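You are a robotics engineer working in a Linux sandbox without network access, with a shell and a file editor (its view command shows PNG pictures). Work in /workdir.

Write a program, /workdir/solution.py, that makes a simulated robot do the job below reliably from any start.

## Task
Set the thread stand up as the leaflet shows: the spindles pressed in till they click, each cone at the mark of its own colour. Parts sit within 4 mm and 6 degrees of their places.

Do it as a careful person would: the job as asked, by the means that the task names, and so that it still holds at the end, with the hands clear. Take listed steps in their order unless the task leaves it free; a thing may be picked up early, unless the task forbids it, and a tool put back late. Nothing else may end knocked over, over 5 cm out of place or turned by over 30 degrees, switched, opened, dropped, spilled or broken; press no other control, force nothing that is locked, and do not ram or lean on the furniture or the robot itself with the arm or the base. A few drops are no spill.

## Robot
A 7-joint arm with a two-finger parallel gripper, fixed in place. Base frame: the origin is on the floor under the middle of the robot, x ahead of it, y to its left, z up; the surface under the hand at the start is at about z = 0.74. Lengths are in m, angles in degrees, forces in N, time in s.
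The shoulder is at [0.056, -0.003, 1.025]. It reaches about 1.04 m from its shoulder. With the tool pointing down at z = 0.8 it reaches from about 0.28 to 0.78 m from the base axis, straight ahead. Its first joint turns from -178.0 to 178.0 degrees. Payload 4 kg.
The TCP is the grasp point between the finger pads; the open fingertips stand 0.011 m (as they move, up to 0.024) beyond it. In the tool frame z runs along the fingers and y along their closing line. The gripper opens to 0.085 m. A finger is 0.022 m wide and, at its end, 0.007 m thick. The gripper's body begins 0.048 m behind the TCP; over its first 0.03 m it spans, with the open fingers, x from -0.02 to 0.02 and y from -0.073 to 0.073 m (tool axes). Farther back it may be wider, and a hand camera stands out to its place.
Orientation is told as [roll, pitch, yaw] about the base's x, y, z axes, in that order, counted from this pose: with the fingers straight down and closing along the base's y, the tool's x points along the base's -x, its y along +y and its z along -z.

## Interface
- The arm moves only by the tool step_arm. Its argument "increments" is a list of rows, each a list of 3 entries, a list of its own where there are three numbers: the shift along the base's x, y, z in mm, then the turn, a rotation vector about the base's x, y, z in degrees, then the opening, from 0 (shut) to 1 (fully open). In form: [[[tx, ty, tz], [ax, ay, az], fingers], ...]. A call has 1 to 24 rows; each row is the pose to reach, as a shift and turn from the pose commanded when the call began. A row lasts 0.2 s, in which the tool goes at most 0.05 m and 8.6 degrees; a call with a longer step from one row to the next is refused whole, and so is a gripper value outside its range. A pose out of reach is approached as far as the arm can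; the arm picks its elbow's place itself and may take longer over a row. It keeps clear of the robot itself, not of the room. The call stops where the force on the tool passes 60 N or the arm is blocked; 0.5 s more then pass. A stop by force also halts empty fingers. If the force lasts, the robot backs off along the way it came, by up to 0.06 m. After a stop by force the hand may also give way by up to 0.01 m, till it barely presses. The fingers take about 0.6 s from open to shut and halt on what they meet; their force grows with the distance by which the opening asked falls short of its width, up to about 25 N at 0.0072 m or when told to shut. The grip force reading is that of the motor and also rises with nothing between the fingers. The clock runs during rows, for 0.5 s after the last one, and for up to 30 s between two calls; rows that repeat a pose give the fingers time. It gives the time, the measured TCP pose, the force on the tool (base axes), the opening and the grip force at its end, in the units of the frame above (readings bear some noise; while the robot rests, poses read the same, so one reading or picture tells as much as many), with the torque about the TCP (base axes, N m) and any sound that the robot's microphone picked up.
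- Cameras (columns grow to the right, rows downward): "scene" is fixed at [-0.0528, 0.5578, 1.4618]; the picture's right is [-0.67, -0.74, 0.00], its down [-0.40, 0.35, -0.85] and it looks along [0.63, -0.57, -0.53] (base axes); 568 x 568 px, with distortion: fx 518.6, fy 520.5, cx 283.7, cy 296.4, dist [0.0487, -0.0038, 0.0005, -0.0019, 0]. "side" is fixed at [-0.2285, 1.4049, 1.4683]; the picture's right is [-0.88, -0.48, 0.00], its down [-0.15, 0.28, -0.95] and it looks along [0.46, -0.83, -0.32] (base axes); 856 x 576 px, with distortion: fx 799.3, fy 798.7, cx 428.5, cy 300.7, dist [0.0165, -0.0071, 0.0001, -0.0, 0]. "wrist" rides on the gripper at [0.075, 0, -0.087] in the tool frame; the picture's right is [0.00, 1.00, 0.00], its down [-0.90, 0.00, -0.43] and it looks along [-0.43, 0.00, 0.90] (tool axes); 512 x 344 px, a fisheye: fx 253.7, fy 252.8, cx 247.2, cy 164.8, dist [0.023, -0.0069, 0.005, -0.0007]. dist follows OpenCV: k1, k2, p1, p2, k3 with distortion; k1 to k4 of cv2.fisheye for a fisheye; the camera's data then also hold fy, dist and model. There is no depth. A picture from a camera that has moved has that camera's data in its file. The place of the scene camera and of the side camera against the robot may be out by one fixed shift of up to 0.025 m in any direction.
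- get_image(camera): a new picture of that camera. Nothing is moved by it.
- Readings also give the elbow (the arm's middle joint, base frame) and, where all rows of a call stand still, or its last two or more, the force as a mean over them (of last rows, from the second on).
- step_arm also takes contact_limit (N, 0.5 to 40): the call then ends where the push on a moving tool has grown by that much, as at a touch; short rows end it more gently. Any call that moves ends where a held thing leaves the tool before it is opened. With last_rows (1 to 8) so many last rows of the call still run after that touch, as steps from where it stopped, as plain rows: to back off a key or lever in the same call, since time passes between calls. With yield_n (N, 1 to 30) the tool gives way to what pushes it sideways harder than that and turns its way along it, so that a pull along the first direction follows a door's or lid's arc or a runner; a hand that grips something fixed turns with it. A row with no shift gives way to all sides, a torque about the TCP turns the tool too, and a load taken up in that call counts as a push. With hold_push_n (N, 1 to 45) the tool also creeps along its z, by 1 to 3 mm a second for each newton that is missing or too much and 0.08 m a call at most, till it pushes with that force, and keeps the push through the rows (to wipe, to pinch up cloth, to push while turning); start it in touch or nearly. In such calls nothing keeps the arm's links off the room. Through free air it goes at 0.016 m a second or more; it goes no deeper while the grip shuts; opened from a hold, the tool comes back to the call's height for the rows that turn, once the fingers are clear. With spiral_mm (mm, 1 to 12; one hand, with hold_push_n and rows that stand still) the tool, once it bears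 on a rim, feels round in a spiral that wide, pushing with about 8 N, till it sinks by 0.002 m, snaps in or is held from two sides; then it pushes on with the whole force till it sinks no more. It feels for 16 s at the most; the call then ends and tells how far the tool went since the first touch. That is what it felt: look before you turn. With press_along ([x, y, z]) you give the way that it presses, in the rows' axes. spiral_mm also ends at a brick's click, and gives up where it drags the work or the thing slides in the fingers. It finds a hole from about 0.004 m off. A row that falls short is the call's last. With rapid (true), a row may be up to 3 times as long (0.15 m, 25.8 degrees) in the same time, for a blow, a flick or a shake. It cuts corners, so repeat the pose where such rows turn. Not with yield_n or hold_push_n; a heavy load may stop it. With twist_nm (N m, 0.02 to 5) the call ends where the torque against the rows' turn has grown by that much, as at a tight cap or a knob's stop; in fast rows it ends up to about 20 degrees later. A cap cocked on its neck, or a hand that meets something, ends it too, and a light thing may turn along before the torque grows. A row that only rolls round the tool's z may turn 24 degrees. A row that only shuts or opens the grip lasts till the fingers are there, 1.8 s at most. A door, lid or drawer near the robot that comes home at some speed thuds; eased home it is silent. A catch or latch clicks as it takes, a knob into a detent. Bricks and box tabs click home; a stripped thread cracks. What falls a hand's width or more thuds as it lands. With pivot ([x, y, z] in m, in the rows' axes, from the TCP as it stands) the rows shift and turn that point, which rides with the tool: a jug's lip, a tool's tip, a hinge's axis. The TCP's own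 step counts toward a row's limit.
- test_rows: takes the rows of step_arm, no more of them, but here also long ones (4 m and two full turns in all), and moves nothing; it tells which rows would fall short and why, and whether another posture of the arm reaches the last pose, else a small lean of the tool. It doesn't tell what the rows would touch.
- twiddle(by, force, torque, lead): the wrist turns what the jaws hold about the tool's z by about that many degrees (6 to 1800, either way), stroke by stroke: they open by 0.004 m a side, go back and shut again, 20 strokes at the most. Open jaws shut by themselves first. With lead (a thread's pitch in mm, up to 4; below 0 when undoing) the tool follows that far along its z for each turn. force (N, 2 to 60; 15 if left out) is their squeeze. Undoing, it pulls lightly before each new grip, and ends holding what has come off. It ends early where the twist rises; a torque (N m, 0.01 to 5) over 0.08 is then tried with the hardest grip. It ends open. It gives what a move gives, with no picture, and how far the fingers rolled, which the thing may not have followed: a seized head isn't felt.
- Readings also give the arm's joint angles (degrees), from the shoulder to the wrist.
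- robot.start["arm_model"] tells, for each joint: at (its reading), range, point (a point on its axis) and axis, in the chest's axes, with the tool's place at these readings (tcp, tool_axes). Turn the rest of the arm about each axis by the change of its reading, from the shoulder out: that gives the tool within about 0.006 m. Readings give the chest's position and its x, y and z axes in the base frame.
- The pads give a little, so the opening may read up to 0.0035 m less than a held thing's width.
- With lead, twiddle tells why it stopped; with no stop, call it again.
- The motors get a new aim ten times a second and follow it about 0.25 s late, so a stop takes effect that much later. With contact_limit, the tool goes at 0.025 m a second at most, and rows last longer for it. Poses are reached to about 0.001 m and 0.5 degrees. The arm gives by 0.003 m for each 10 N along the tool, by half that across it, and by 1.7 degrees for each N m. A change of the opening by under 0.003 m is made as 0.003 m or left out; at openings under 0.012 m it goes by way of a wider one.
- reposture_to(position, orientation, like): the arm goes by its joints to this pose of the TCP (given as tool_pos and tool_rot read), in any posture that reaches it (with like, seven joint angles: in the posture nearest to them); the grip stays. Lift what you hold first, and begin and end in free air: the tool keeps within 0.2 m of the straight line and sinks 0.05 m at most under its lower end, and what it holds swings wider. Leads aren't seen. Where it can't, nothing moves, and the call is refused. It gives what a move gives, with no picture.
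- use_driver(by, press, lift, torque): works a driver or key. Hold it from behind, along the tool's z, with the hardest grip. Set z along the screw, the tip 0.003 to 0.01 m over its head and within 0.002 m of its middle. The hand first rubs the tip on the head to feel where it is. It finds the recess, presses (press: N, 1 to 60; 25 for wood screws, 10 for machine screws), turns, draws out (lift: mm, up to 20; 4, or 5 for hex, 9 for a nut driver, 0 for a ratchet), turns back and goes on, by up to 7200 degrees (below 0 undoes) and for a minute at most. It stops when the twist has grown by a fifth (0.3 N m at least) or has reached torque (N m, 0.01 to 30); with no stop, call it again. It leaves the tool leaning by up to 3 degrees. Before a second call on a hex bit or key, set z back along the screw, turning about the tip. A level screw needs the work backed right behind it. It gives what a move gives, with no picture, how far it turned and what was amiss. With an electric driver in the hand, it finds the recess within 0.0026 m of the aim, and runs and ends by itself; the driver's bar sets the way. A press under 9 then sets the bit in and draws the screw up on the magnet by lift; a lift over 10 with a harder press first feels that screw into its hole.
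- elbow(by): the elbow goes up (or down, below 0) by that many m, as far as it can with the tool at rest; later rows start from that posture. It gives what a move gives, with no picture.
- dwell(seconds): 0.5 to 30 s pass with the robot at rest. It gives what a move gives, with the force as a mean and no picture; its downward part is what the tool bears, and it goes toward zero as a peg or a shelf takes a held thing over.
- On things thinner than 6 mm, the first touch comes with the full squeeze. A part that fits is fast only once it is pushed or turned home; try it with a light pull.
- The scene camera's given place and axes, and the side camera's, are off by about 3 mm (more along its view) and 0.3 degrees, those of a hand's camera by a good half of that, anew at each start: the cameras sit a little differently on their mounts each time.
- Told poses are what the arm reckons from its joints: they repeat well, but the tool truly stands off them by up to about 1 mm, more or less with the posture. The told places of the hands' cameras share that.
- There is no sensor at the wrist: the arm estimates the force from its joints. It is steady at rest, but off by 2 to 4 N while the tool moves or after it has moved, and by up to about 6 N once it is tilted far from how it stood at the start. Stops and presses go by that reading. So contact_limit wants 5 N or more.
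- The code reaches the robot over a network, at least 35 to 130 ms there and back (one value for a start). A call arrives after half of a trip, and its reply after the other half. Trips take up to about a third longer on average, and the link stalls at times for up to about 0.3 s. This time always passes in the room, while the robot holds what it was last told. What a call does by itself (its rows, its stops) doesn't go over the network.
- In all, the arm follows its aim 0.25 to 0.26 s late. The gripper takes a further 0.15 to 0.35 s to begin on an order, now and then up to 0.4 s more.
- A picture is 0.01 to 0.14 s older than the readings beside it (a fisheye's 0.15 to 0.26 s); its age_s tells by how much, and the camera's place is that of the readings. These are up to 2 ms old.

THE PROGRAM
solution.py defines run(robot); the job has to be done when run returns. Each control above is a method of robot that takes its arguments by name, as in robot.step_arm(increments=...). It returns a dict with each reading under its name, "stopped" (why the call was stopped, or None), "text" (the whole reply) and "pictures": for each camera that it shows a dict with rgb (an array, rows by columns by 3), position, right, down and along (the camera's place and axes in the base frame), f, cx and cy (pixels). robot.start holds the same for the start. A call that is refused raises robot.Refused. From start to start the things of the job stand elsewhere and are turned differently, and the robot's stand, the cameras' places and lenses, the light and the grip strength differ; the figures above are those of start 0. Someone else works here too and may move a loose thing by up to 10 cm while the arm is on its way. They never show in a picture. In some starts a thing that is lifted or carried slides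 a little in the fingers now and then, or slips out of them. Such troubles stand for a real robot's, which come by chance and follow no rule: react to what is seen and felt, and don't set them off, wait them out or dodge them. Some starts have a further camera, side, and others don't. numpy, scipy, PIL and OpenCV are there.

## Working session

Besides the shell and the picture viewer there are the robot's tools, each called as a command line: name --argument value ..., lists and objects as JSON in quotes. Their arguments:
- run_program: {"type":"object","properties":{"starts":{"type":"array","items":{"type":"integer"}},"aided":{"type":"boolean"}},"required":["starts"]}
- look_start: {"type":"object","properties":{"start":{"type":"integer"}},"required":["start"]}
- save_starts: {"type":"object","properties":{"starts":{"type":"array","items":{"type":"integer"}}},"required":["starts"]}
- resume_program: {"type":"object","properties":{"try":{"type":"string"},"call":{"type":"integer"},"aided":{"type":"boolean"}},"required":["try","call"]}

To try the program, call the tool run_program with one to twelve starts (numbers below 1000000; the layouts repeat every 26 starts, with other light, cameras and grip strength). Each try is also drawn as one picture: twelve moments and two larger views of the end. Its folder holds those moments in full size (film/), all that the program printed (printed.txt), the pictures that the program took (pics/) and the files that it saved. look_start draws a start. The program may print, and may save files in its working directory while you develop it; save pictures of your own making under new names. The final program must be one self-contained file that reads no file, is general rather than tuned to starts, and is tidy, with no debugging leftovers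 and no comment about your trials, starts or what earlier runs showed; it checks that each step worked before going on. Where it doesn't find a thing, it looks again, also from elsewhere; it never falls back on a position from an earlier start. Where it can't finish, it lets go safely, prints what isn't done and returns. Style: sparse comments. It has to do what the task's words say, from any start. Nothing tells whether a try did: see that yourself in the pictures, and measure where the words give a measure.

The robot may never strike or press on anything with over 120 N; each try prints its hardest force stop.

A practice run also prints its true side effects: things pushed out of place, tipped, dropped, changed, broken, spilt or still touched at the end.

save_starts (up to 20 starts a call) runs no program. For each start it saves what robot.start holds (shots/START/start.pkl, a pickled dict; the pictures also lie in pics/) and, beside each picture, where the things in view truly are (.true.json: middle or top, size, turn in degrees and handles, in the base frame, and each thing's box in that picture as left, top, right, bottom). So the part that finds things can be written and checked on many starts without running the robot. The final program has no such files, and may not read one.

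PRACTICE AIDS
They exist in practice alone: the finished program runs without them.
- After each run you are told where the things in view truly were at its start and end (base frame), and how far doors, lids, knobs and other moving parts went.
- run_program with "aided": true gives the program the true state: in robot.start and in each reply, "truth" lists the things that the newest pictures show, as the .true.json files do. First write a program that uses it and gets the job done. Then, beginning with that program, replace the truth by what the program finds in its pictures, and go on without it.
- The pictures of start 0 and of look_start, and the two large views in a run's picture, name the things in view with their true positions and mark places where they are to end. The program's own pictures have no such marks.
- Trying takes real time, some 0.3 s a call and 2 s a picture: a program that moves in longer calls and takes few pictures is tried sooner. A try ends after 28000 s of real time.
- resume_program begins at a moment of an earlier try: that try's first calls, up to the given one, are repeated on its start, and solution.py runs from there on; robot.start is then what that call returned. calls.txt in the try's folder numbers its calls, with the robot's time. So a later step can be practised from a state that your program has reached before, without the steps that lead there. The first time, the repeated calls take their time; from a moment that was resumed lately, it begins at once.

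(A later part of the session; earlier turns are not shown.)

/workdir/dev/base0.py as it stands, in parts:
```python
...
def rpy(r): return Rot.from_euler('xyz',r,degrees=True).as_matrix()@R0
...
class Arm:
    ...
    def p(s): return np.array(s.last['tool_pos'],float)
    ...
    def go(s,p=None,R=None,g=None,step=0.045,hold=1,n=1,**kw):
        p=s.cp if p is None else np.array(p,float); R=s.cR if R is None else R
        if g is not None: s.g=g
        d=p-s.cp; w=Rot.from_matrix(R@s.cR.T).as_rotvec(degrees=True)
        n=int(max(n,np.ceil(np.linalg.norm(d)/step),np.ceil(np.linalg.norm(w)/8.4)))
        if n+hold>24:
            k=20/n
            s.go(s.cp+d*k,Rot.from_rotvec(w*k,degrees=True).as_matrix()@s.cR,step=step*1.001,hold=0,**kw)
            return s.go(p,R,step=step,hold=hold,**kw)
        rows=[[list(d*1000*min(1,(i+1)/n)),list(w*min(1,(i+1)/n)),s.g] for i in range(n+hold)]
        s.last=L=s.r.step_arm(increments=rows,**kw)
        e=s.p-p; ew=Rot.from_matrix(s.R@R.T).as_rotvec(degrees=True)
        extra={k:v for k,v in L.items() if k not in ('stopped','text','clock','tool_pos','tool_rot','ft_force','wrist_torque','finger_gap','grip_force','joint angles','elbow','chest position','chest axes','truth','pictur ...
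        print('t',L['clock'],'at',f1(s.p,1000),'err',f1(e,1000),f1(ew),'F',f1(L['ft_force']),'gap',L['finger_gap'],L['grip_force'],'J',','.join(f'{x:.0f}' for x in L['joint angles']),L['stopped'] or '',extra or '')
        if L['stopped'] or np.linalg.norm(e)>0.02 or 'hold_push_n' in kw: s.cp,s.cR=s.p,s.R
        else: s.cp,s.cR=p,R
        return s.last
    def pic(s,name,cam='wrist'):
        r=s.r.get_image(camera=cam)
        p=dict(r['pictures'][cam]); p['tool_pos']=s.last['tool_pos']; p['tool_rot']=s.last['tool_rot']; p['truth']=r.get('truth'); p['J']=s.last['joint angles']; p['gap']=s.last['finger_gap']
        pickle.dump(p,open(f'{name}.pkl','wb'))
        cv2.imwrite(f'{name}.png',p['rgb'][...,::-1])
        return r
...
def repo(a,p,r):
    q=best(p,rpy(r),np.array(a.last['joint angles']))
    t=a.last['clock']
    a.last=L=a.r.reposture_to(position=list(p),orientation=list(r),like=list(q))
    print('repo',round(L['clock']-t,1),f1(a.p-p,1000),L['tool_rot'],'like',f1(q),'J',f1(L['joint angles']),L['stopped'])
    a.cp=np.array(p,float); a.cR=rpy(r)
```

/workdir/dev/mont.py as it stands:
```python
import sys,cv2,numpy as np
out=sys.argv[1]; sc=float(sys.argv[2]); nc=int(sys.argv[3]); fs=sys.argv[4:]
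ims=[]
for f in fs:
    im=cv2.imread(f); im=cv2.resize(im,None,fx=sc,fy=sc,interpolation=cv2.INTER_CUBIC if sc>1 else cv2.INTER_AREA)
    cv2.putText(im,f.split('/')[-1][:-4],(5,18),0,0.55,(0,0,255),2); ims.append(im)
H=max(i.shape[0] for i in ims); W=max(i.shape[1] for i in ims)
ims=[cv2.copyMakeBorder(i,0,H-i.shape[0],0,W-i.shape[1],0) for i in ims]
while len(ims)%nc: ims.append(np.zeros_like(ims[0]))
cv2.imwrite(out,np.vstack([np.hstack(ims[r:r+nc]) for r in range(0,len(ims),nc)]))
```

```bash
cd /workdir; grep -v -E "^(clock|tool_|ft_|wrist_|finger|grip_|joint|elbow|chest)" runs/005_start1/log.txt | sed 's/ J [-0-9,]* / /' | cut -c1-330
```

```text
SPINDLE 0
repo 2.6 0.1,-0.3,-0.6 [0.0, -0.1, -10.1] like -43.4,46.6,0.0,61.2,-0.0,72.1,-146.6 J -42.2,46.5,2.8,61.5,-2.2,71.9,-145.3 None
t 4.2 at 499.9,-415.4,907.9 err 0.1,0.1,-0.1 -0.1,-0.1,-0.1 F -1.7,0.9,0.8 gap 0.0381 0.1  {'mean force': [-1.43, 0.78, 1.06]}
t 5.5 at 499.9,-415.3,857.6 err 0.1,0.2,-0.4 -0.1,-0.1,-0.1 F -0.5,-0.3,0.9 gap 0.0381 0.1  
t 6.6 at 499.9,-415.6,828.4 err 0.1,-0.1,0.4 -0.1,-0.1,-0.1 F -0.6,0.5,1.5 gap 0.0381 0.2  
t 8.1 at 500.0,-415.1,828.4 err 0.2,0.4,0.4 0.1,-0.2,-0.1 F -0.4,1.2,1.3 gap 0.0087 24.1  {'mean force': [-0.59, 0.77, 1.29]}
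t 9.8 at 499.3,-415.8,898.4 err -0.5,-0.3,0.4 -0.1,-0.1,-0.1 F -1.0,0.6,0.1 gap 0.0087 24.1  
t 11.9 at 614.0,-249.0,942.5 err -0.3,0.7,0.5 -0.1,0.1,0.0 F -1.0,1.0,0.2 gap 0.0087 24.1  
t 13.1 at 613.7,-249.2,851.8 err -0.6,0.5,-0.2 -0.1,0.1,-0.1 F -0.5,0.3,0.7 gap 0.0087 24.0  
t 15.2 at 613.5,-250.1,828.2 err -0.8,-0.4,6.2 0.0,0.0,-0.1 F -2.7,-0.5,-0.1 gap 0.0087 23.8 stopped in row 2: the force on the tool changed by as much as was asked; the commanded pose now lies on the row's line, as far along as the tool got {'heard': 'snap', 'stopped in row 2': "the force on the tool changed by as much as was a
t 22.4 at 611.7,-250.0,828.3 err -1.8,0.1,0.1 -0.2,-0.9,-0.8 F -2.0,-1.0,0.6 gap 0.0087 24.4 stopped in row 4: it sank and bears again, or is held from two sides; the commanded pose is now the measured one {'mean force': [-2.79, -0.25, 8.19], 'the tool went since the first touch': [-0.0018, 0.0002, -0.0001], 'stopped in row 4': 
mean force: [-2.79, -0.25, 8.19]
the tool went since the first touch: [-0.0018, 0.0002, -0.0001]
stopped in row 4: it sank and bears again, or is held from two sides; the commanded pose is now the measured one
t 24.3 at 614.5,-249.4,815.6 err 2.8,0.6,-12.7 0.0,-0.4,0.2 F -2.1,3.4,15.4 gap 0.0087 23.9  {'mean force': [-4.23, 2.11, 13.54]}
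t 26.1 at 616.2,-248.8,791.3 err 1.7,0.6,-24.3 -0.2,-0.1,-0.0 F -6.7,6.2,30.4 gap 0.0087 24.1  {'mean force': [-3.61, 4.04, 20.88]}
t 28.6 at 616.2,-248.8,791.7 err 0.0,0.0,0.4 0.1,0.0,0.0 F -0.4,-0.6,1.3 gap 0.0341 0.1  {'mean force': [-0.44, -0.7, 0.97]}
t 29.8 at 611.8,-249.7,830.0 err -4.4,-0.9,-21.3 0.2,0.5,-0.1 F 0.8,2.0,1.0 gap 0.0335 0.0  
t 31.6 at 614.7,-249.9,884.5 err 0.4,-0.2,-0.5 -0.1,0.1,-0.4 F -1.8,0.6,0.2 gap 0.0 19.5  {'mean force': [-1.47, 0.49, 0.6]}
t 35.4 at 614.6,-250.0,863.7 err 0.3,-0.3,13.7 -0.1,0.1,-0.3 F -0.2,0.7,1.5 gap 0.0 19.4 stopped in row 15: the force on the tool changed by as much as was asked; the commanded pose now lies on the row's line, as far along as the tool got {'stopped in row 15': "the force on the tool changed by as much as was asked; the commanded
t 37.0 at 614.8,-250.1,863.6 err 0.2,-0.1,5.9 -0.1,-0.1,0.0 F -2.6,1.8,9.7 gap 0.0 19.2  
t 38.6 at 615.0,-250.1,863.6 err 0.4,-0.1,11.9 -0.1,-0.2,-0.1 F -4.3,2.0,17.9 gap 0.0 14.5  
t 40.2 at 615.4,-250.4,863.5 err 0.8,-0.4,17.8 -0.2,-0.5,-0.0 F -6.0,3.5,26.2 gap 0.0 14.2  
t 41.8 at 615.7,-250.6,863.4 err 1.1,-0.6,23.7 -0.2,-0.6,-0.0 F -8.7,4.8,34.6 gap 0.0 14.3  
t 43.0 at 614.5,-250.0,899.8 err -1.2,0.6,-23.6 0.2,0.6,0.0 F -1.0,0.2,0.7 gap 0.0 19.7  
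t 44.2 at 614.7,-250.2,939.7 err 0.2,-0.2,-0.1 -0.1,-0.1,-0.1 F -1.4,0.7,-0.1 gap 0.0 19.5  
SPINDLE 1
repo 2.3 0.1,0.3,-0.3 [0.0, -20.1, -20.0] like -53.2,41.7,-0.0,74.8,-14.7,47.5,-138.4 J -51.5,41.6,3.3,75.1,-17.9,47.7,-136.0 None
t 47.9 at 495.9,-485.2,907.7 err 0.1,0.3,-0.3 -0.1,-0.1,0.1 F -0.8,0.1,1.0 gap 0.0381 0.0  {'mean force': [-0.77, 0.16, 0.94]}
t 49.2 at 495.8,-485.1,857.8 err 0.0,0.4,-0.2 -0.1,-0.1,-0.0 F 0.2,1.2,0.1 gap 0.0381 0.1  
t 50.3 at 495.9,-484.8,828.1 err 0.1,0.7,0.1 -0.1,-0.1,0.1 F -0.6,0.5,1.7 gap 0.0381 0.0  
t 52.0 at 495.9,-484.8,827.9 err 0.1,0.7,-0.1 -0.1,-0.1,0.1 F -0.6,0.5,1.6 gap 0.0087 24.5  {'mean force': [-0.61, 0.51, 1.68]}
t 53.7 at 495.7,-485.9,897.7 err -0.1,-0.4,-0.3 -0.1,-0.1,0.1 F 0.0,1.3,-0.1 gap 0.0087 24.0  
t 56.3 at 614.0,-149.7,942.0 err 0.0,0.3,0.0 0.2,-0.1,0.3 F -0.7,0.7,1.2 gap 0.0087 24.5  
t 57.5 at 613.6,-150.2,851.9 err -0.4,-0.2,-0.1 -0.1,0.1,-0.1 F -0.2,2.0,1.4 gap 0.0087 23.9  
t 59.2 at 613.8,-150.1,840.0 err -0.2,-0.1,18.0 -0.1,0.1,-0.1 F -2.3,-0.4,0.6 gap 0.0087 24.0 stopped in row 1: the force on the tool changed by as much as was asked; the commanded pose now lies on the row's line, as far along as the tool got {'stopped in row 1': "the force on the tool changed by as much as was asked; the comman
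t 63.9 at 612.5,-150.2,827.9 err -1.3,-0.1,-12.1 0.3,-0.5,0.1 F 1.0,1.1,2.9 gap 0.0087 24.4 stopped in row 4: it sank and bears again, or is held from two sides; the commanded pose is now the measured one {'mean force': [-1.83, 0.48, 7.46], 'the tool went since the first touch': [-0.0018, 0.0003, -0.0122], 'heard': 'snap', 'stop
mean force: [-1.83, 0.48, 7.46]
the tool went since the first touch: [-0.0018, 0.0003, -0.0122]
heard: snap
stopped in row 4: it sank and bears again, or is held from two sides; the commanded pose is now the measured one
t 65.4 at 612.5,-150.1,827.9 err 0.0,0.1,0.0 0.0,0.0,0.0 F 1.1,1.2,1.5 gap 0.0335 0.0  {'mean force': [1.14, 1.16, 1.63]}
t 66.6 at 612.5,-150.2,887.8 err 0.0,0.0,-0.1 -0.1,-0.1,-0.0 F 0.4,0.0,1.6 gap 0.0335 0.0  
t 68.7 at 614.5,-150.3,884.6 err 0.5,-0.3,-0.4 -0.1,0.1,-0.2 F 0.2,-0.8,0.6 gap 0.0 19.5  {'mean force': [0.25, -0.5, 0.55]}
t 72.4 at 614.5,-149.8,863.5 err 0.5,0.2,13.5 -0.1,0.1,-0.2 F -0.6,-0.6,-0.1 gap 0.0 19.2 stopped in row 15: the force on the tool changed by as much as was asked; the commanded pose now lies on the row's line, as far along as the tool got {'stopped in row 15': "the force on the tool changed by as much as was asked; the commande
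t 74.0 at 614.8,-149.9,863.4 err 0.3,-0.1,5.9 -0.1,-0.2,-0.0 F -3.7,0.2,9.2 gap 0.0 13.9  
t 75.6 at 614.9,-150.0,863.4 err 0.4,-0.2,11.9 -0.1,-0.4,-0.0 F -5.9,1.6,18.2 gap 0.0 13.8  
t 77.2 at 615.2,-149.9,863.4 err 0.7,-0.1,17.9 -0.2,-0.5,-0.0 F -8.3,1.7,26.9 gap 0.0 14.5  
t 78.8 at 615.5,-149.9,863.4 err 1.0,-0.1,23.9 -0.2,-0.6,0.1 F -11.5,2.3,36.1 gap 0.0 14.2  
t 80.0 at 614.8,-149.8,900.1 err -0.7,0.1,-23.3 0.1,0.5,-0.1 F 0.9,-1.6,-0.1 gap 0.0 19.4  
t 81.1 at 614.4,-149.9,939.9 err -0.4,-0.1,-0.2 0.0,0.0,0.0 F 0.2,-0.2,-0.1 gap 0.0 19.1  
SPINDLE 2
repo 2.8 -0.2,-0.2,-0.3 [0.2, -25.1, -25.1] like -57.9,46.1,0.0,68.0,-18.6,46.1,-136.4 J -57.1,46.1,2.2,68.0,-21.1,46.6,-134.7 None
t 85.5 at 491.6,-555.6,907.7 err -0.2,-0.1,-0.3 0.2,-0.1,-0.0 F -1.8,-0.4,-0.6 gap 0.0381 0.2  {'mean force': [-1.83, -0.41, -0.56]}
t 86.8 at 491.8,-555.9,857.8 err 0.0,-0.4,-0.2 0.2,-0.1,-0.0 F 0.5,0.6,0.7 gap 0.0381 0.1  
t 87.8 at 491.6,-555.1,827.9 err -0.2,0.4,-0.1 0.2,-0.1,-0.0 F -0.6,1.5,0.6 gap 0.0381 0.0  
t 89.5 at 491.7,-555.0,827.9 err -0.1,0.5,-0.1 0.2,-0.1,-0.0 F -0.6,1.7,0.7 gap 0.0087 23.9  {'mean force': [-0.67, 1.57, 0.67]}
t 91.2 at 491.5,-555.3,897.9 err -0.3,0.2,-0.1 0.2,-0.1,-0.0 F -1.2,1.2,-0.2 gap 0.0087 24.0  
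t 94.5 at 613.8,-50.3,941.8 err 0.1,0.0,-0.2 -0.0,0.1,-0.3 F 1.7,0.8,0.7 gap 0.0087 23.9  
t 95.7 at 613.2,-50.3,852.2 err -0.5,0.0,0.2 -0.0,0.1,-0.3 F 0.8,0.4,2.6 gap 0.0087 23.8  
t 97.9 at 613.7,-50.1,828.4 err 0.0,0.2,6.4 -0.0,0.0,-0.3 F -0.6,0.8,1.2 gap 0.0087 24.3 stopped in row 2: the force on the tool changed by as much as was asked; the commanded pose now lies on the row's line, as far along as the tool got {'heard': 'snap', 'stopped in row 2': "the force on the tool changed by as much as was asked
t 115.2 at 612.0,-50.7,828.1 err -1.7,-0.6,-0.3 0.5,-0.4,1.8 F 2.5,10.9,8.8 gap 0.0087 23.8  {'mean force': [-1.32, 1.48, 9.38], 'the tool went since the first touch': [-0.0016, -0.0008, -0.0001]}
mean force: [-1.32, 1.48, 9.38]
the tool went since the first touch: [-0.0016, -0.0008, -0.0001]
t 117.1 at 612.2,-50.4,828.1 err 0.2,0.3,0.0 -0.1,-0.0,-0.0 F -2.0,-0.6,1.2 gap 0.0335 0.0  {'mean force': [-1.79, -0.09, 1.13]}
t 118.3 at 607.5,-59.3,881.7 err -4.5,-8.6,-6.4 -0.3,0.4,-0.5 F -0.7,0.2,1.1 gap 0.0335 0.0  
t 120.6 at 609.5,-58.9,878.6 err -4.2,-8.6,-6.4 -0.7,0.4,-0.4 F 0.4,1.4,-1.0 gap 0.0 19.3  {'mean force': [0.05, 1.14, -0.39]}
t 123.6 at 609.9,-59.3,863.3 err -3.8,-9.0,13.3 -0.6,0.4,-0.4 F 0.0,-0.2,1.7 gap 0.0 19.8 stopped in row 12: the force on the tool changed by as much as was asked; the commanded pose now lies on the row's line, as far along as the tool got {'stopped in row 12': "the force on the tool changed by as much as was asked; the commande
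t 125.2 at 610.0,-59.5,863.2 err 0.1,-0.2,5.9 0.0,-0.3,0.1 F -2.0,0.5,10.2 gap 0.0 19.7  
t 126.9 at 610.2,-59.4,863.2 err 0.3,-0.1,11.9 0.1,-0.6,0.1 F -0.7,-0.5,1.3 gap 0.0 19.7 stopped in row 5: the force on the tool changed by as much as was asked; the commanded pose now lies on the row's line, as far along as the tool got {'stopped in row 5': "the force on the tool changed by as much as was asked; the commanded p
t 128.6 at 610.4,-59.5,863.2 err 0.2,-0.1,6.0 0.0,0.0,0.0 F -1.2,0.3,1.5 gap 0.0 19.6 stopped in row 5: the force on the tool changed by as much as was asked; the commanded pose now lies on the row's line, as far along as the tool got {'stopped in row 5': "the force on the tool changed by as much as was asked; the commanded pose
t 130.3 at 610.4,-59.2,863.3 err 0.0,0.3,6.1 0.0,0.0,0.0 F -1.1,-0.6,2.1 gap 0.0 19.0 stopped in row 5: the force on the tool changed by as much as was asked; the commanded pose now lies on the row's line, as far along as the tool got {'stopped in row 5': "the force on the tool changed by as much as was asked; the commanded pose
t 131.5 at 610.8,-59.0,923.7 err 0.4,0.2,0.4 -0.1,-0.0,0.0 F 0.3,0.1,-0.1 gap 0.0 19.6  
t 132.6 at 611.2,-59.5,963.8 err 0.8,-0.3,0.5 -0.1,-0.1,-0.0 F 0.3,0.6,0.9 gap 0.0 19.2  
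PAD 0
repo 1.8 -0.1,0.4,0.5 [-0.2, 0.0, 45.0] like 14.0,28.3,-0.0,93.1,0.0,58.6,-149.0 J 15.4,28.2,2.2,93.2,-1.0,58.5,-148.0 None
t 135.8 at 513.7,113.1,821.6 err -0.3,0.1,-0.4 -0.1,0.1,-0.0 F -1.3,-0.4,0.8 gap 0.0679 0.0  
t 137.1 at 513.6,112.9,771.8 err -0.4,-0.1,-0.2 -0.1,0.1,-0.0 F -0.5,-0.5,0.7 gap 0.0679 0.1  
t 139.3 at 513.6,112.9,772.0 err -0.4,-0.1,0.0 0.1,0.1,-0.0 F -1.8,-0.6,0.9 gap 0.0437 5.8 stopped in row 2: the held thing left the tool; the commanded pose is now the measured one {'mean force': [-0.95, -0.54, 1.62], 'stopped in row 2': 'the held thing left the tool; the commanded pose is now the measured one'}
t 140.5 at 513.5,113.1,815.5 err -0.5,0.1,-76.5 0.0,0.0,0.0 F -2.2,-0.1,0.7 gap 0.0425 0.1 stopped in row 3: the held thing left the tool; the commanded pose is now the measured one {'stopped in row 3': 'the held thing left the tool; the commanded pose is now the measured one'}
t 143.2 at 614.1,-250.6,889.7 err -0.2,-0.9,-0.3 0.1,0.0,-0.1 F -1.6,2.7,1.3 gap 0.0425 0.1  
t 144.2 at 614.2,-250.1,865.4 err -0.1,-0.4,0.4 -0.0,-0.2,-0.0 F -1.3,1.3,0.4 gap 0.0425 0.0  
t 146.5 at 613.7,-249.5,830.2 err -0.6,0.2,0.2 -0.1,-0.1,-0.0 F -1.0,-0.5,1.8 gap 0.0425 0.1  
t 149.2 at 615.2,-249.9,791.4 err 0.9,-0.2,16.4 -0.0,-0.2,-0.0 F -0.7,1.7,1.3 gap 0.0425 0.0 stopped in row 2: the force on the tool changed by as much as was asked; the commanded pose now lies on the row's line, as far along as the tool got {'stopped in row 2': "the force on the tool changed by as much as was asked; the command
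t 150.8 at 613.8,-249.6,791.3 err -1.4,0.3,-0.1 0.0,0.0,0.0 F 0.6,0.1,1.5 gap 0.0645 0.0  {'mean force': [0.45, 0.37, 1.62]}
t 152.2 at 614.3,-250.2,921.7 err -0.9,-0.3,0.3 0.0,0.0,0.0 F -0.8,0.2,0.5 gap 0.0645 0.0  
PAD 1
repo 3.0 -0.5,1.0,0.9 [-0.3, -25.0, 60.1] like 10.9,24.5,-0.0,106.4,-32.3,36.7,-106.8 J 10.7,24.3,-0.3,106.5,-32.0,36.5,-107.0 None
t 156.6 at 530.0,190.6,821.8 err 0.0,-0.4,-0.2 -0.1,-0.2,0.1 F 0.1,0.2,1.5 gap 0.0685 0.0  
t 157.9 at 530.1,191.0,772.5 err 0.1,0.0,0.5 -0.1,-0.2,0.1 F 1.5,-0.6,2.2 gap 0.0685 0.0  
t 159.4 at 529.6,191.2,772.9 err -0.4,0.2,0.9 -0.1,-0.2,0.1 F 0.5,-1.0,3.3 gap 0.0418 6.6  {'mean force': [0.98, -0.81, 2.79]}
t 161.5 at 529.4,191.4,892.2 err -0.6,0.4,0.2 -0.1,-0.0,0.1 F -1.5,-0.6,0.5 gap 0.0418 5.7  
t 164.2 at 614.1,-150.7,890.4 err 0.1,-0.7,0.4 -0.1,-0.0,-0.1 F -0.2,0.5,1.3 gap 0.0418 6.3  
t 165.2 at 614.0,-150.2,864.9 err 0.0,-0.2,-0.1 -0.1,-0.0,-0.0 F 0.6,0.9,1.3 gap 0.0418 5.8  
t 166.7 at 614.5,-149.8,854.2 err 0.5,0.2,24.2 -0.1,-0.3,0.0 F 0.3,0.1,0.0 gap 0.0521 0.1 stopped in row 1: the force on the tool changed by as much as was asked; the commanded pose now lies on the row's line, as far along as the tool got {'stopped in row 1': "the force on the tool changed by as much as was asked; the commanded 
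t 187.8 at 618.4,-148.4,789.0 err 3.9,1.4,-65.2 0.1,-0.2,0.4 F -4.4,1.5,8.9 gap 0.0425 0.5  {'mean force': [-2.47, 0.72, 7.83], 'the tool went since the first touch': [0.0044, 0.0026, -0.0004]}
mean force: [-2.47, 0.72, 7.83]
the tool went since the first touch: [0.0044, 0.0026, -0.0004]
t 188.9 at 618.3,-148.6,789.5 err -0.1,-0.2,14.5 -0.1,0.1,-0.0 F -2.1,0.0,4.0 gap 0.0425 0.0 stopped in row 1: the force on the tool changed by as much as was asked; the commanded pose now lies on the row's line, as far along as the tool got {'stopped in row 1': "the force on the tool changed by as much as was asked; the command
t 190.4 at 618.4,-148.6,789.6 err 0.1,0.0,0.1 0.2,0.2,-0.3 F -3.4,-0.4,4.1 gap 0.0645 0.0  {'mean force': [-2.95, -0.33, 3.75]}
t 191.9 at 619.4,-147.3,919.2 err 1.1,1.3,-0.3 0.2,0.4,-0.2 F -0.6,1.0,1.8 gap 0.0645 0.1  
```

```bash
cd /workdir/runs/005_start1; python3 ../../dev/mont.py ../../v/a.png 1.0 3 s0b.png s0e.png s0f.png s1b.png s1e.png s1f.png s1h.png s1i.png s1j.png;  python3 ../../dev/mont.py ../../v/b.png 1.0 3 p0b.png p0c.png p0d.png p1b.png p1c.png p1d.png p1e.png p1f.png p1g.png
```

```text
(no output)
```

View /workdir/v/a.png

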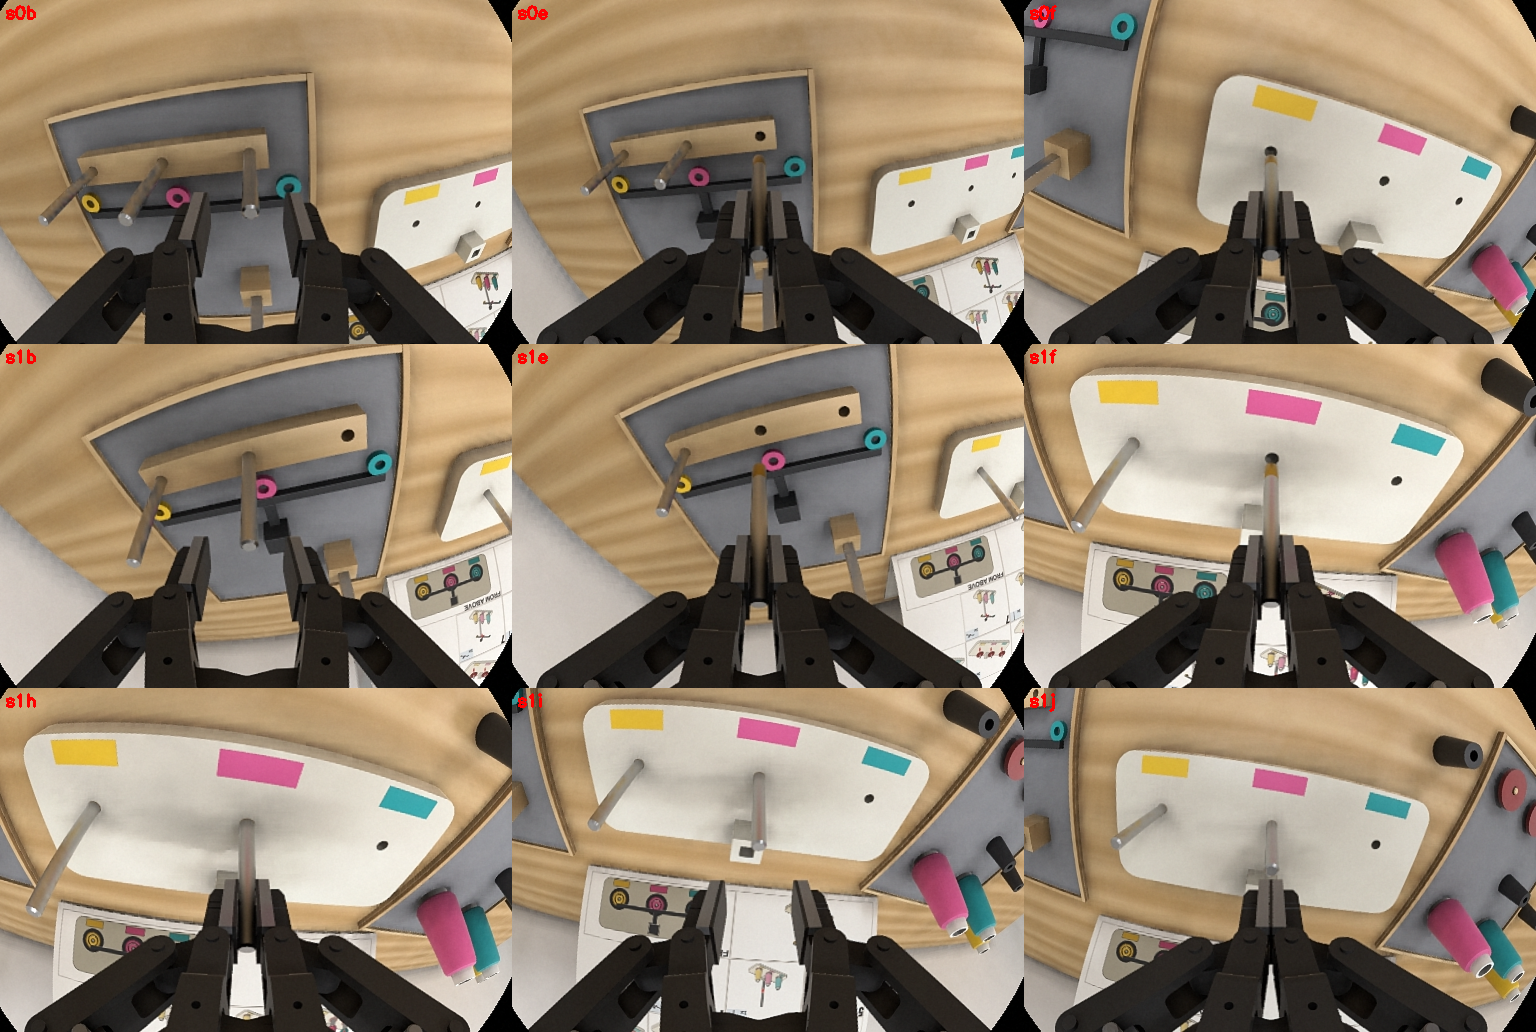

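View /workdir/v/b.png

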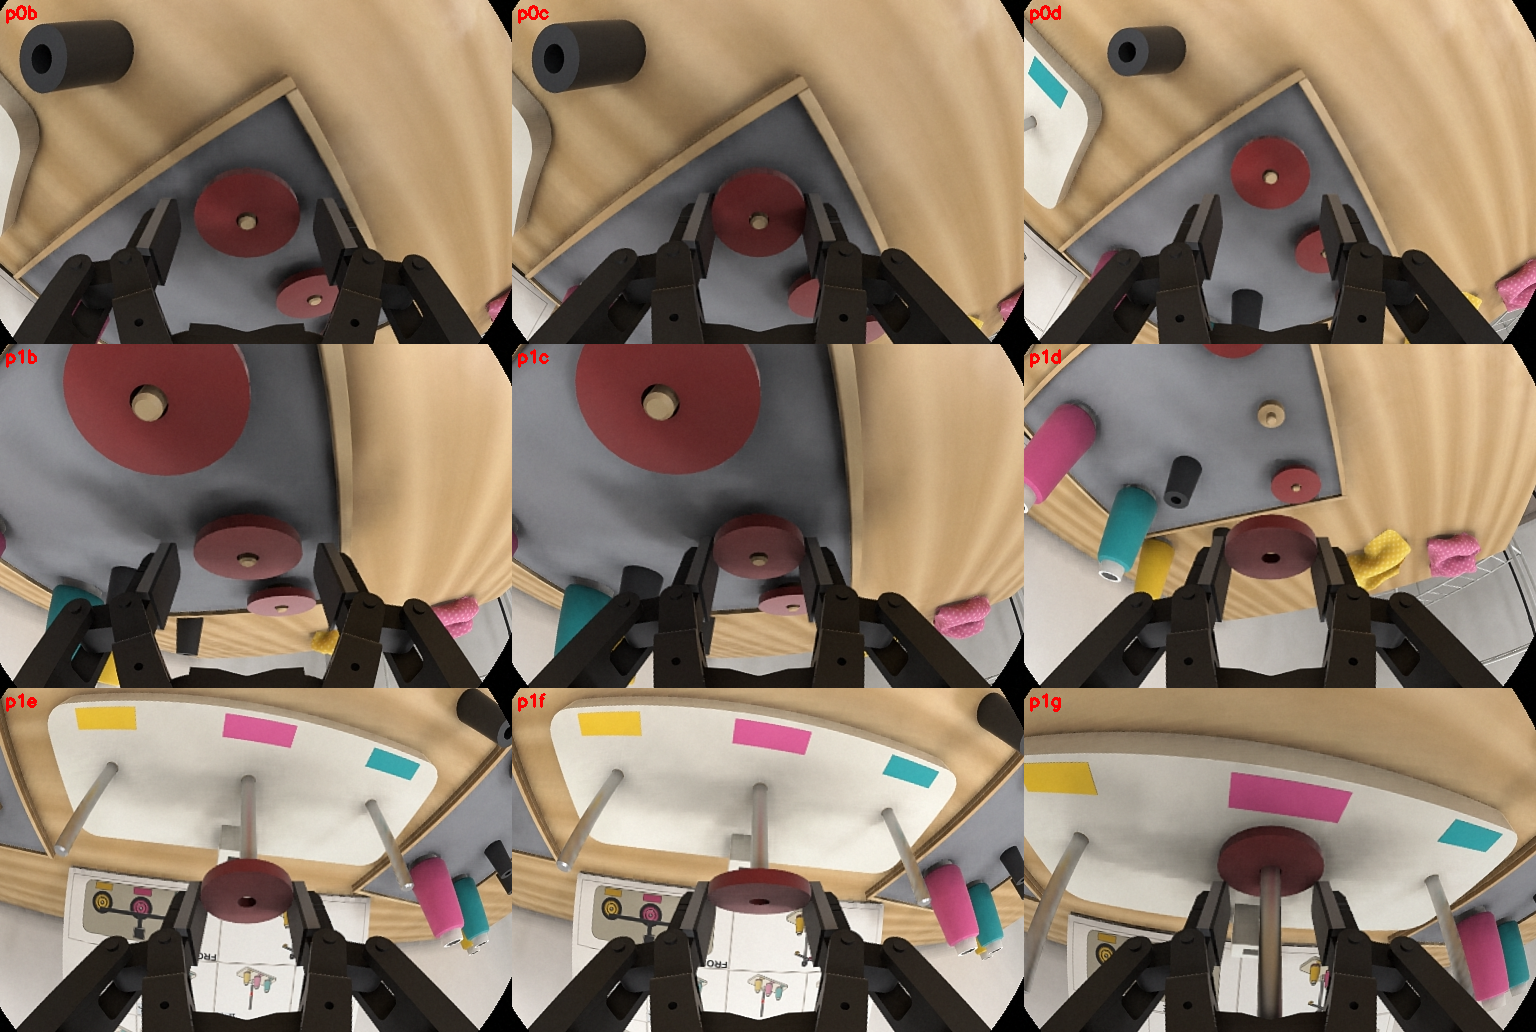

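```bash
cd /workdir; grep -n -E " (13[0-4])\.[0-9] s" runs/005_start1/calls.txt; python3 - <<'E'
import re
s=open('dev/base0.py').read()
s=s.replace("and 'joints allow' not in k}","and 'joints allow' not in k and 'stopped in' not in k and k!='mean force'}").replace("L['stopped'] or '',extra","(L['stopped'] or '')[:52],extra")
s=s.replace(",'J',','.join(f'{x:.0f}' for x in L['joint angles'])","")
open('dev/base0.py','w').write(s)
E
cat dev/base0.py > solution.py; cat >> solution.py <<'E'
import sys
def run(robot):
    sys.stdout=open('log.txt','w',buffering=1)
    a=Arm(robot)
    Z=np.array([0,0,1.])
    H=[np.array([0.6135,-0.2497,0.760]),np.array([0.6132,-0.150,0.760]),np.array([0.6129,-0.0503,0.760])]
    for k,(pd,r0,r1,g) in enumerate([([0.514,0.113],[0,0,45],[0,0,15],0.35),([0.530,0.191],[0,-15,60],[0,-15,10],0.0),([0.547,0.269],[0,-20,70],[0,-20,20],0.42)]):
        print('PAD',k)
        R=rpy(r0); off=-0.015*R[:,2]
        c=np.array(pd+[0.758])+[0.0,0.0003,0]
        repo(a,c+off+0.15*Z,r0)
        a.go(c+off+0.05*Z,g=0.8)
        a.go(c+off)
        a.go(g=g); a.pic(f'p{k}c')
        a.go(c+off+0.12*Z,step=0.02); a.pic(f'p{k}d')
        R=rpy(r1); off=-0.015*R[:,2]
        a.go(H[k]+0.13*Z+off,R)
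        a.go(H[k]+0.09*Z+off); a.pic(f'p{k}e')
        a.go(H[k]+0.07*Z+off,contact_limit=6); a.pic(f'p{k}f')
        a.go(H[k]+0.008*Z+off,contact_limit=6); a.pic(f'p{k}g')
        a.go(g=0.75); a.go(a.cp+0.13*Z); a.pic(f'p{k}i')
    for k,(c,r0,r1) in enumerate([([0.506,0.008,0.740],[0,0,25],[0,0,5]),([0.636,0.202,0.746],[0,-15,45],[0,-15,10]),([0.683,0.322,0.74],[0,-25,50],[0,-25,20])]):
        print('HOLDER',k)
        R=rpy(r0); off=-0.012*R[:,2]+0.03*Z; c=np.array(c)
        a.go(a.cp+0.05*Z)
        repo(a,c+off+0.17*Z,r0)
        a.go(c+off+0.06*Z,g=0.6); a.pic(f'h{k}a')
        a.go(c+off); a.pic(f'h{k}b')
        a.go(g=0); a.pic(f'h{k}c')
        a.go(c+off+0.15*Z,step=0.02); a.pic(f'h{k}d')
        R=rpy(r1); off=-0.012*R[:,2]+0.03*Z
        a.go(H[k]+0.13*Z+off,R)
        a.go(H[k]+0.09*Z+off); a.pic(f'h{k}e')
        a.go(H[k]+0.06*Z+off,contact_limit=6); a.pic(f'h{k}f')
        a.go(H[k]+0.00*Z+off,contact_limit=6); a.pic(f'h{k}g')
        a.go(g=0.55); a.go(a.cp+0.10*Z); a.pic(f'h{k}i')
    for k,(c,r0,r1,g) in [(1,([0.690,0.089,0.746],[0,-15,30],[0,-15,10],0.45)),(2,([0.719,0.201,0.746],[0,-20,40],[0,-20,20],0)),(0,([0.792,0.294,0.74],[0,-30,40],[0,-30,0],0))]:
        print('CONE',k)
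        R=rpy(r0); off=-0.008*R[:,2]+0.075*Z; c=np.array(c)
        a.go(a.cp+0.05*Z)
        repo(a,c+off+0.17*Z,r0)
        a.go(c+off+0.07*Z,g=0.85); a.pic(f'c{k}a')
        a.go(c+off); a.pic(f'c{k}b')
        a.go(g=g); a.pic(f'c{k}c')
        a.go(c+off+0.16*Z,step=0.02); a.pic(f'c{k}d')
        R=rpy(r1); off=-0.008*R[:,2]+0.075*Z
        a.go(H[k]+0.14*Z+off,R)
        a.go(H[k]+0.09*Z+off); a.pic(f'c{k}e')
        a.go(H[k]-0.005*Z+off,contact_limit=6); a.pic(f'c{k}g')
        a.go(g=0.8); a.go(a.cp+0.10*Z); a.pic(f'c{k}i')
    print('MAST')
    c=np.array([0.659,-0.4345,0.746]); r0=[0,-30,-3]; R=rpy(r0); off=0.23*Z
    a.go(a.cp+0.1*Z)
    repo(a,c+off+0.08*Z,r0); a.go(g=0.5); a.pic('ma')
    a.go(c+off+0.04*Z); a.pic('mb')
    a.go(c+off); a.pic('mc'); a.go(g=0); a.pic('md')
    a.go(c+off+0.07*Z,step=0.02); a.pic('me')
    S=np.array([0.6732,-0.1498,0.787])
    a.go(np.array([0.68,-0.32,0.816])+off)
    a.go(S+[0.012,0,0.02]+off,rpy([0,-30,0.2])); a.pic('mf')
    a.go(S+[0.0,0,0.008]+off); a.pic('mg')
    a.go(S-0.05*Z+off,contact_limit=6); a.pic('mh')
    if a.p[2]>0.787+0.23-0.01: a.go(hold_push_n=12,spiral_mm=5,press_along=[0,0,-1],n=3)
    a.go(g=0.5); a.go(a.cp+0.05*Z); a.pic('mi')
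    print('GUIDE')
    c=np.array([0.5984,-0.4905,0.758]); r0=[0,-25,-3]; R=rpy(r0); off=-0.016*R[:,2]+0.004*Z
    a.go(a.cp+0.03*Z)
    repo(a,c+off+0.2*Z,r0); a.pic('ga')
    a.go(c+off+0.05*Z); a.pic('gb')
    a.go(c+off,contact_limit=6); a.pic('gc'); a.go(g=0); a.pic('gd')
    a.go(c+off+0.29*Z,step=0.03); a.pic('ge')
    R=rpy([0,-25,0.2]); off=-0.016*R[:,2]+0.004*Z
    a.go(np.array([S[0],S[1],1.04])+off,R); a.pic('gf')
    a.go(np.array([S[0],S[1],1.02])+off,R); a.pic('gg')
    a.go(np.array([S[0],S[1],0.97])+off,R,contact_limit=6); a.pic('gh')
    a.go(hold_push_n=10,spiral_mm=5,press_along=[0,0,-1],n=3); a.pic('gi')
    a.go(g=0.5); a.go(a.cp+0.06*Z); a.pic('gj')
    a.pic('end','scene')
E
```

```text
95:95 130.3 s step_arm
96:96 131.5 s step_arm
97:97 131.6 s get_image
98:98 132.6 s step_arm
99:99 134.4 s reposture_to
```

resume_program --try "005_start1" --call 98

```text
start 1: the program ran to its end; ended at 405 s after 211 calls; force stops 0; side effects: none; picture: runs/006_start1/film.png
truly, at the start (base frame, m): guide mast middle [0.66, -0.434, 0.871], turned -94.0 degrees; thread guide middle [0.568, -0.488, 0.758], turned -94.0 degrees; felt pad middle [0.547, 0.269, 0.758], turned -102.0 degrees; cone holder middle [0.683, 0.322, 0.762], turned -142.0 degrees; teal thread cone middle [0.719, 0.201, 0.8], turned -13.0 degrees; felt pad middle [0.53, 0.191, 0.758], turned -102.0 degrees; cone holder middle [0.636, 0.202, 0.768], turned 127.0 degrees; pink thread cone middle [0.69, 0.089, 0.8], turned 61.0 degrees; felt pad middle [0.514, 0.113, 0.758], turned -102.0 degrees; cone holder middle [0.506, 0.008, 0.762], turned 15.0 degrees; yellow thread cone middle [0.792, 0.294, 0.794], turned -17.0 degrees; spool spindle middle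 [0.501, -0.414, 0.793], turned -94.0 degrees; spool spindle middle [0.497, -0.484, 0.793], turned -94.0 degrees; spool spindle middle [0.493, -0.554, 0.793], turned -94.0 degrees; thread stand base middle [0.628, -0.15, 0.763], turned -90.0 degrees
truly, at the end (base frame, m): guide mast middle [0.67, -0.15, 0.885], turned -90.0 degrees; thread guide middle [0.637, -0.151, 1.011], turned -90.0 degrees; felt pad middle [0.613, -0.051, 0.763], turned -161.0 degrees; cone holder middle [0.612, -0.05, 0.788], turned -172.0 degrees; teal thread cone middle [0.611, -0.051, 0.82], turned -32.0 degrees; felt pad middle [0.613, -0.15, 0.763], turned -173.0 degrees; cone holder middle [0.612, -0.151, 0.788], turned 83.0 degrees; pink thread cone middle [0.69, 0.087, 0.8], turned 62.0 degrees; felt pad middle [0.613, -0.25, 0.763], turned -131.0 degrees; cone holder middle [0.613, -0.25, 0.788], turned -6.0 degrees; yellow thread cone middle [0.614, -0.25, 0.82], turned -52.0 degrees; spool spindle middle [0.613, -0.25, 0.793], turned -66.0 degrees; spool spindle middle [0.613, -0.15, 0.793], turned -66.0 degrees; spool spindle middle [0.613, -0.05, 0.793], turned -60.0 degrees; leaflet middle [0.876, -0.15, 0.873], turned -90.0 degrees; thread stand base middle [0.627, -0.15, 0.763], turned -90.0 degrees
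```

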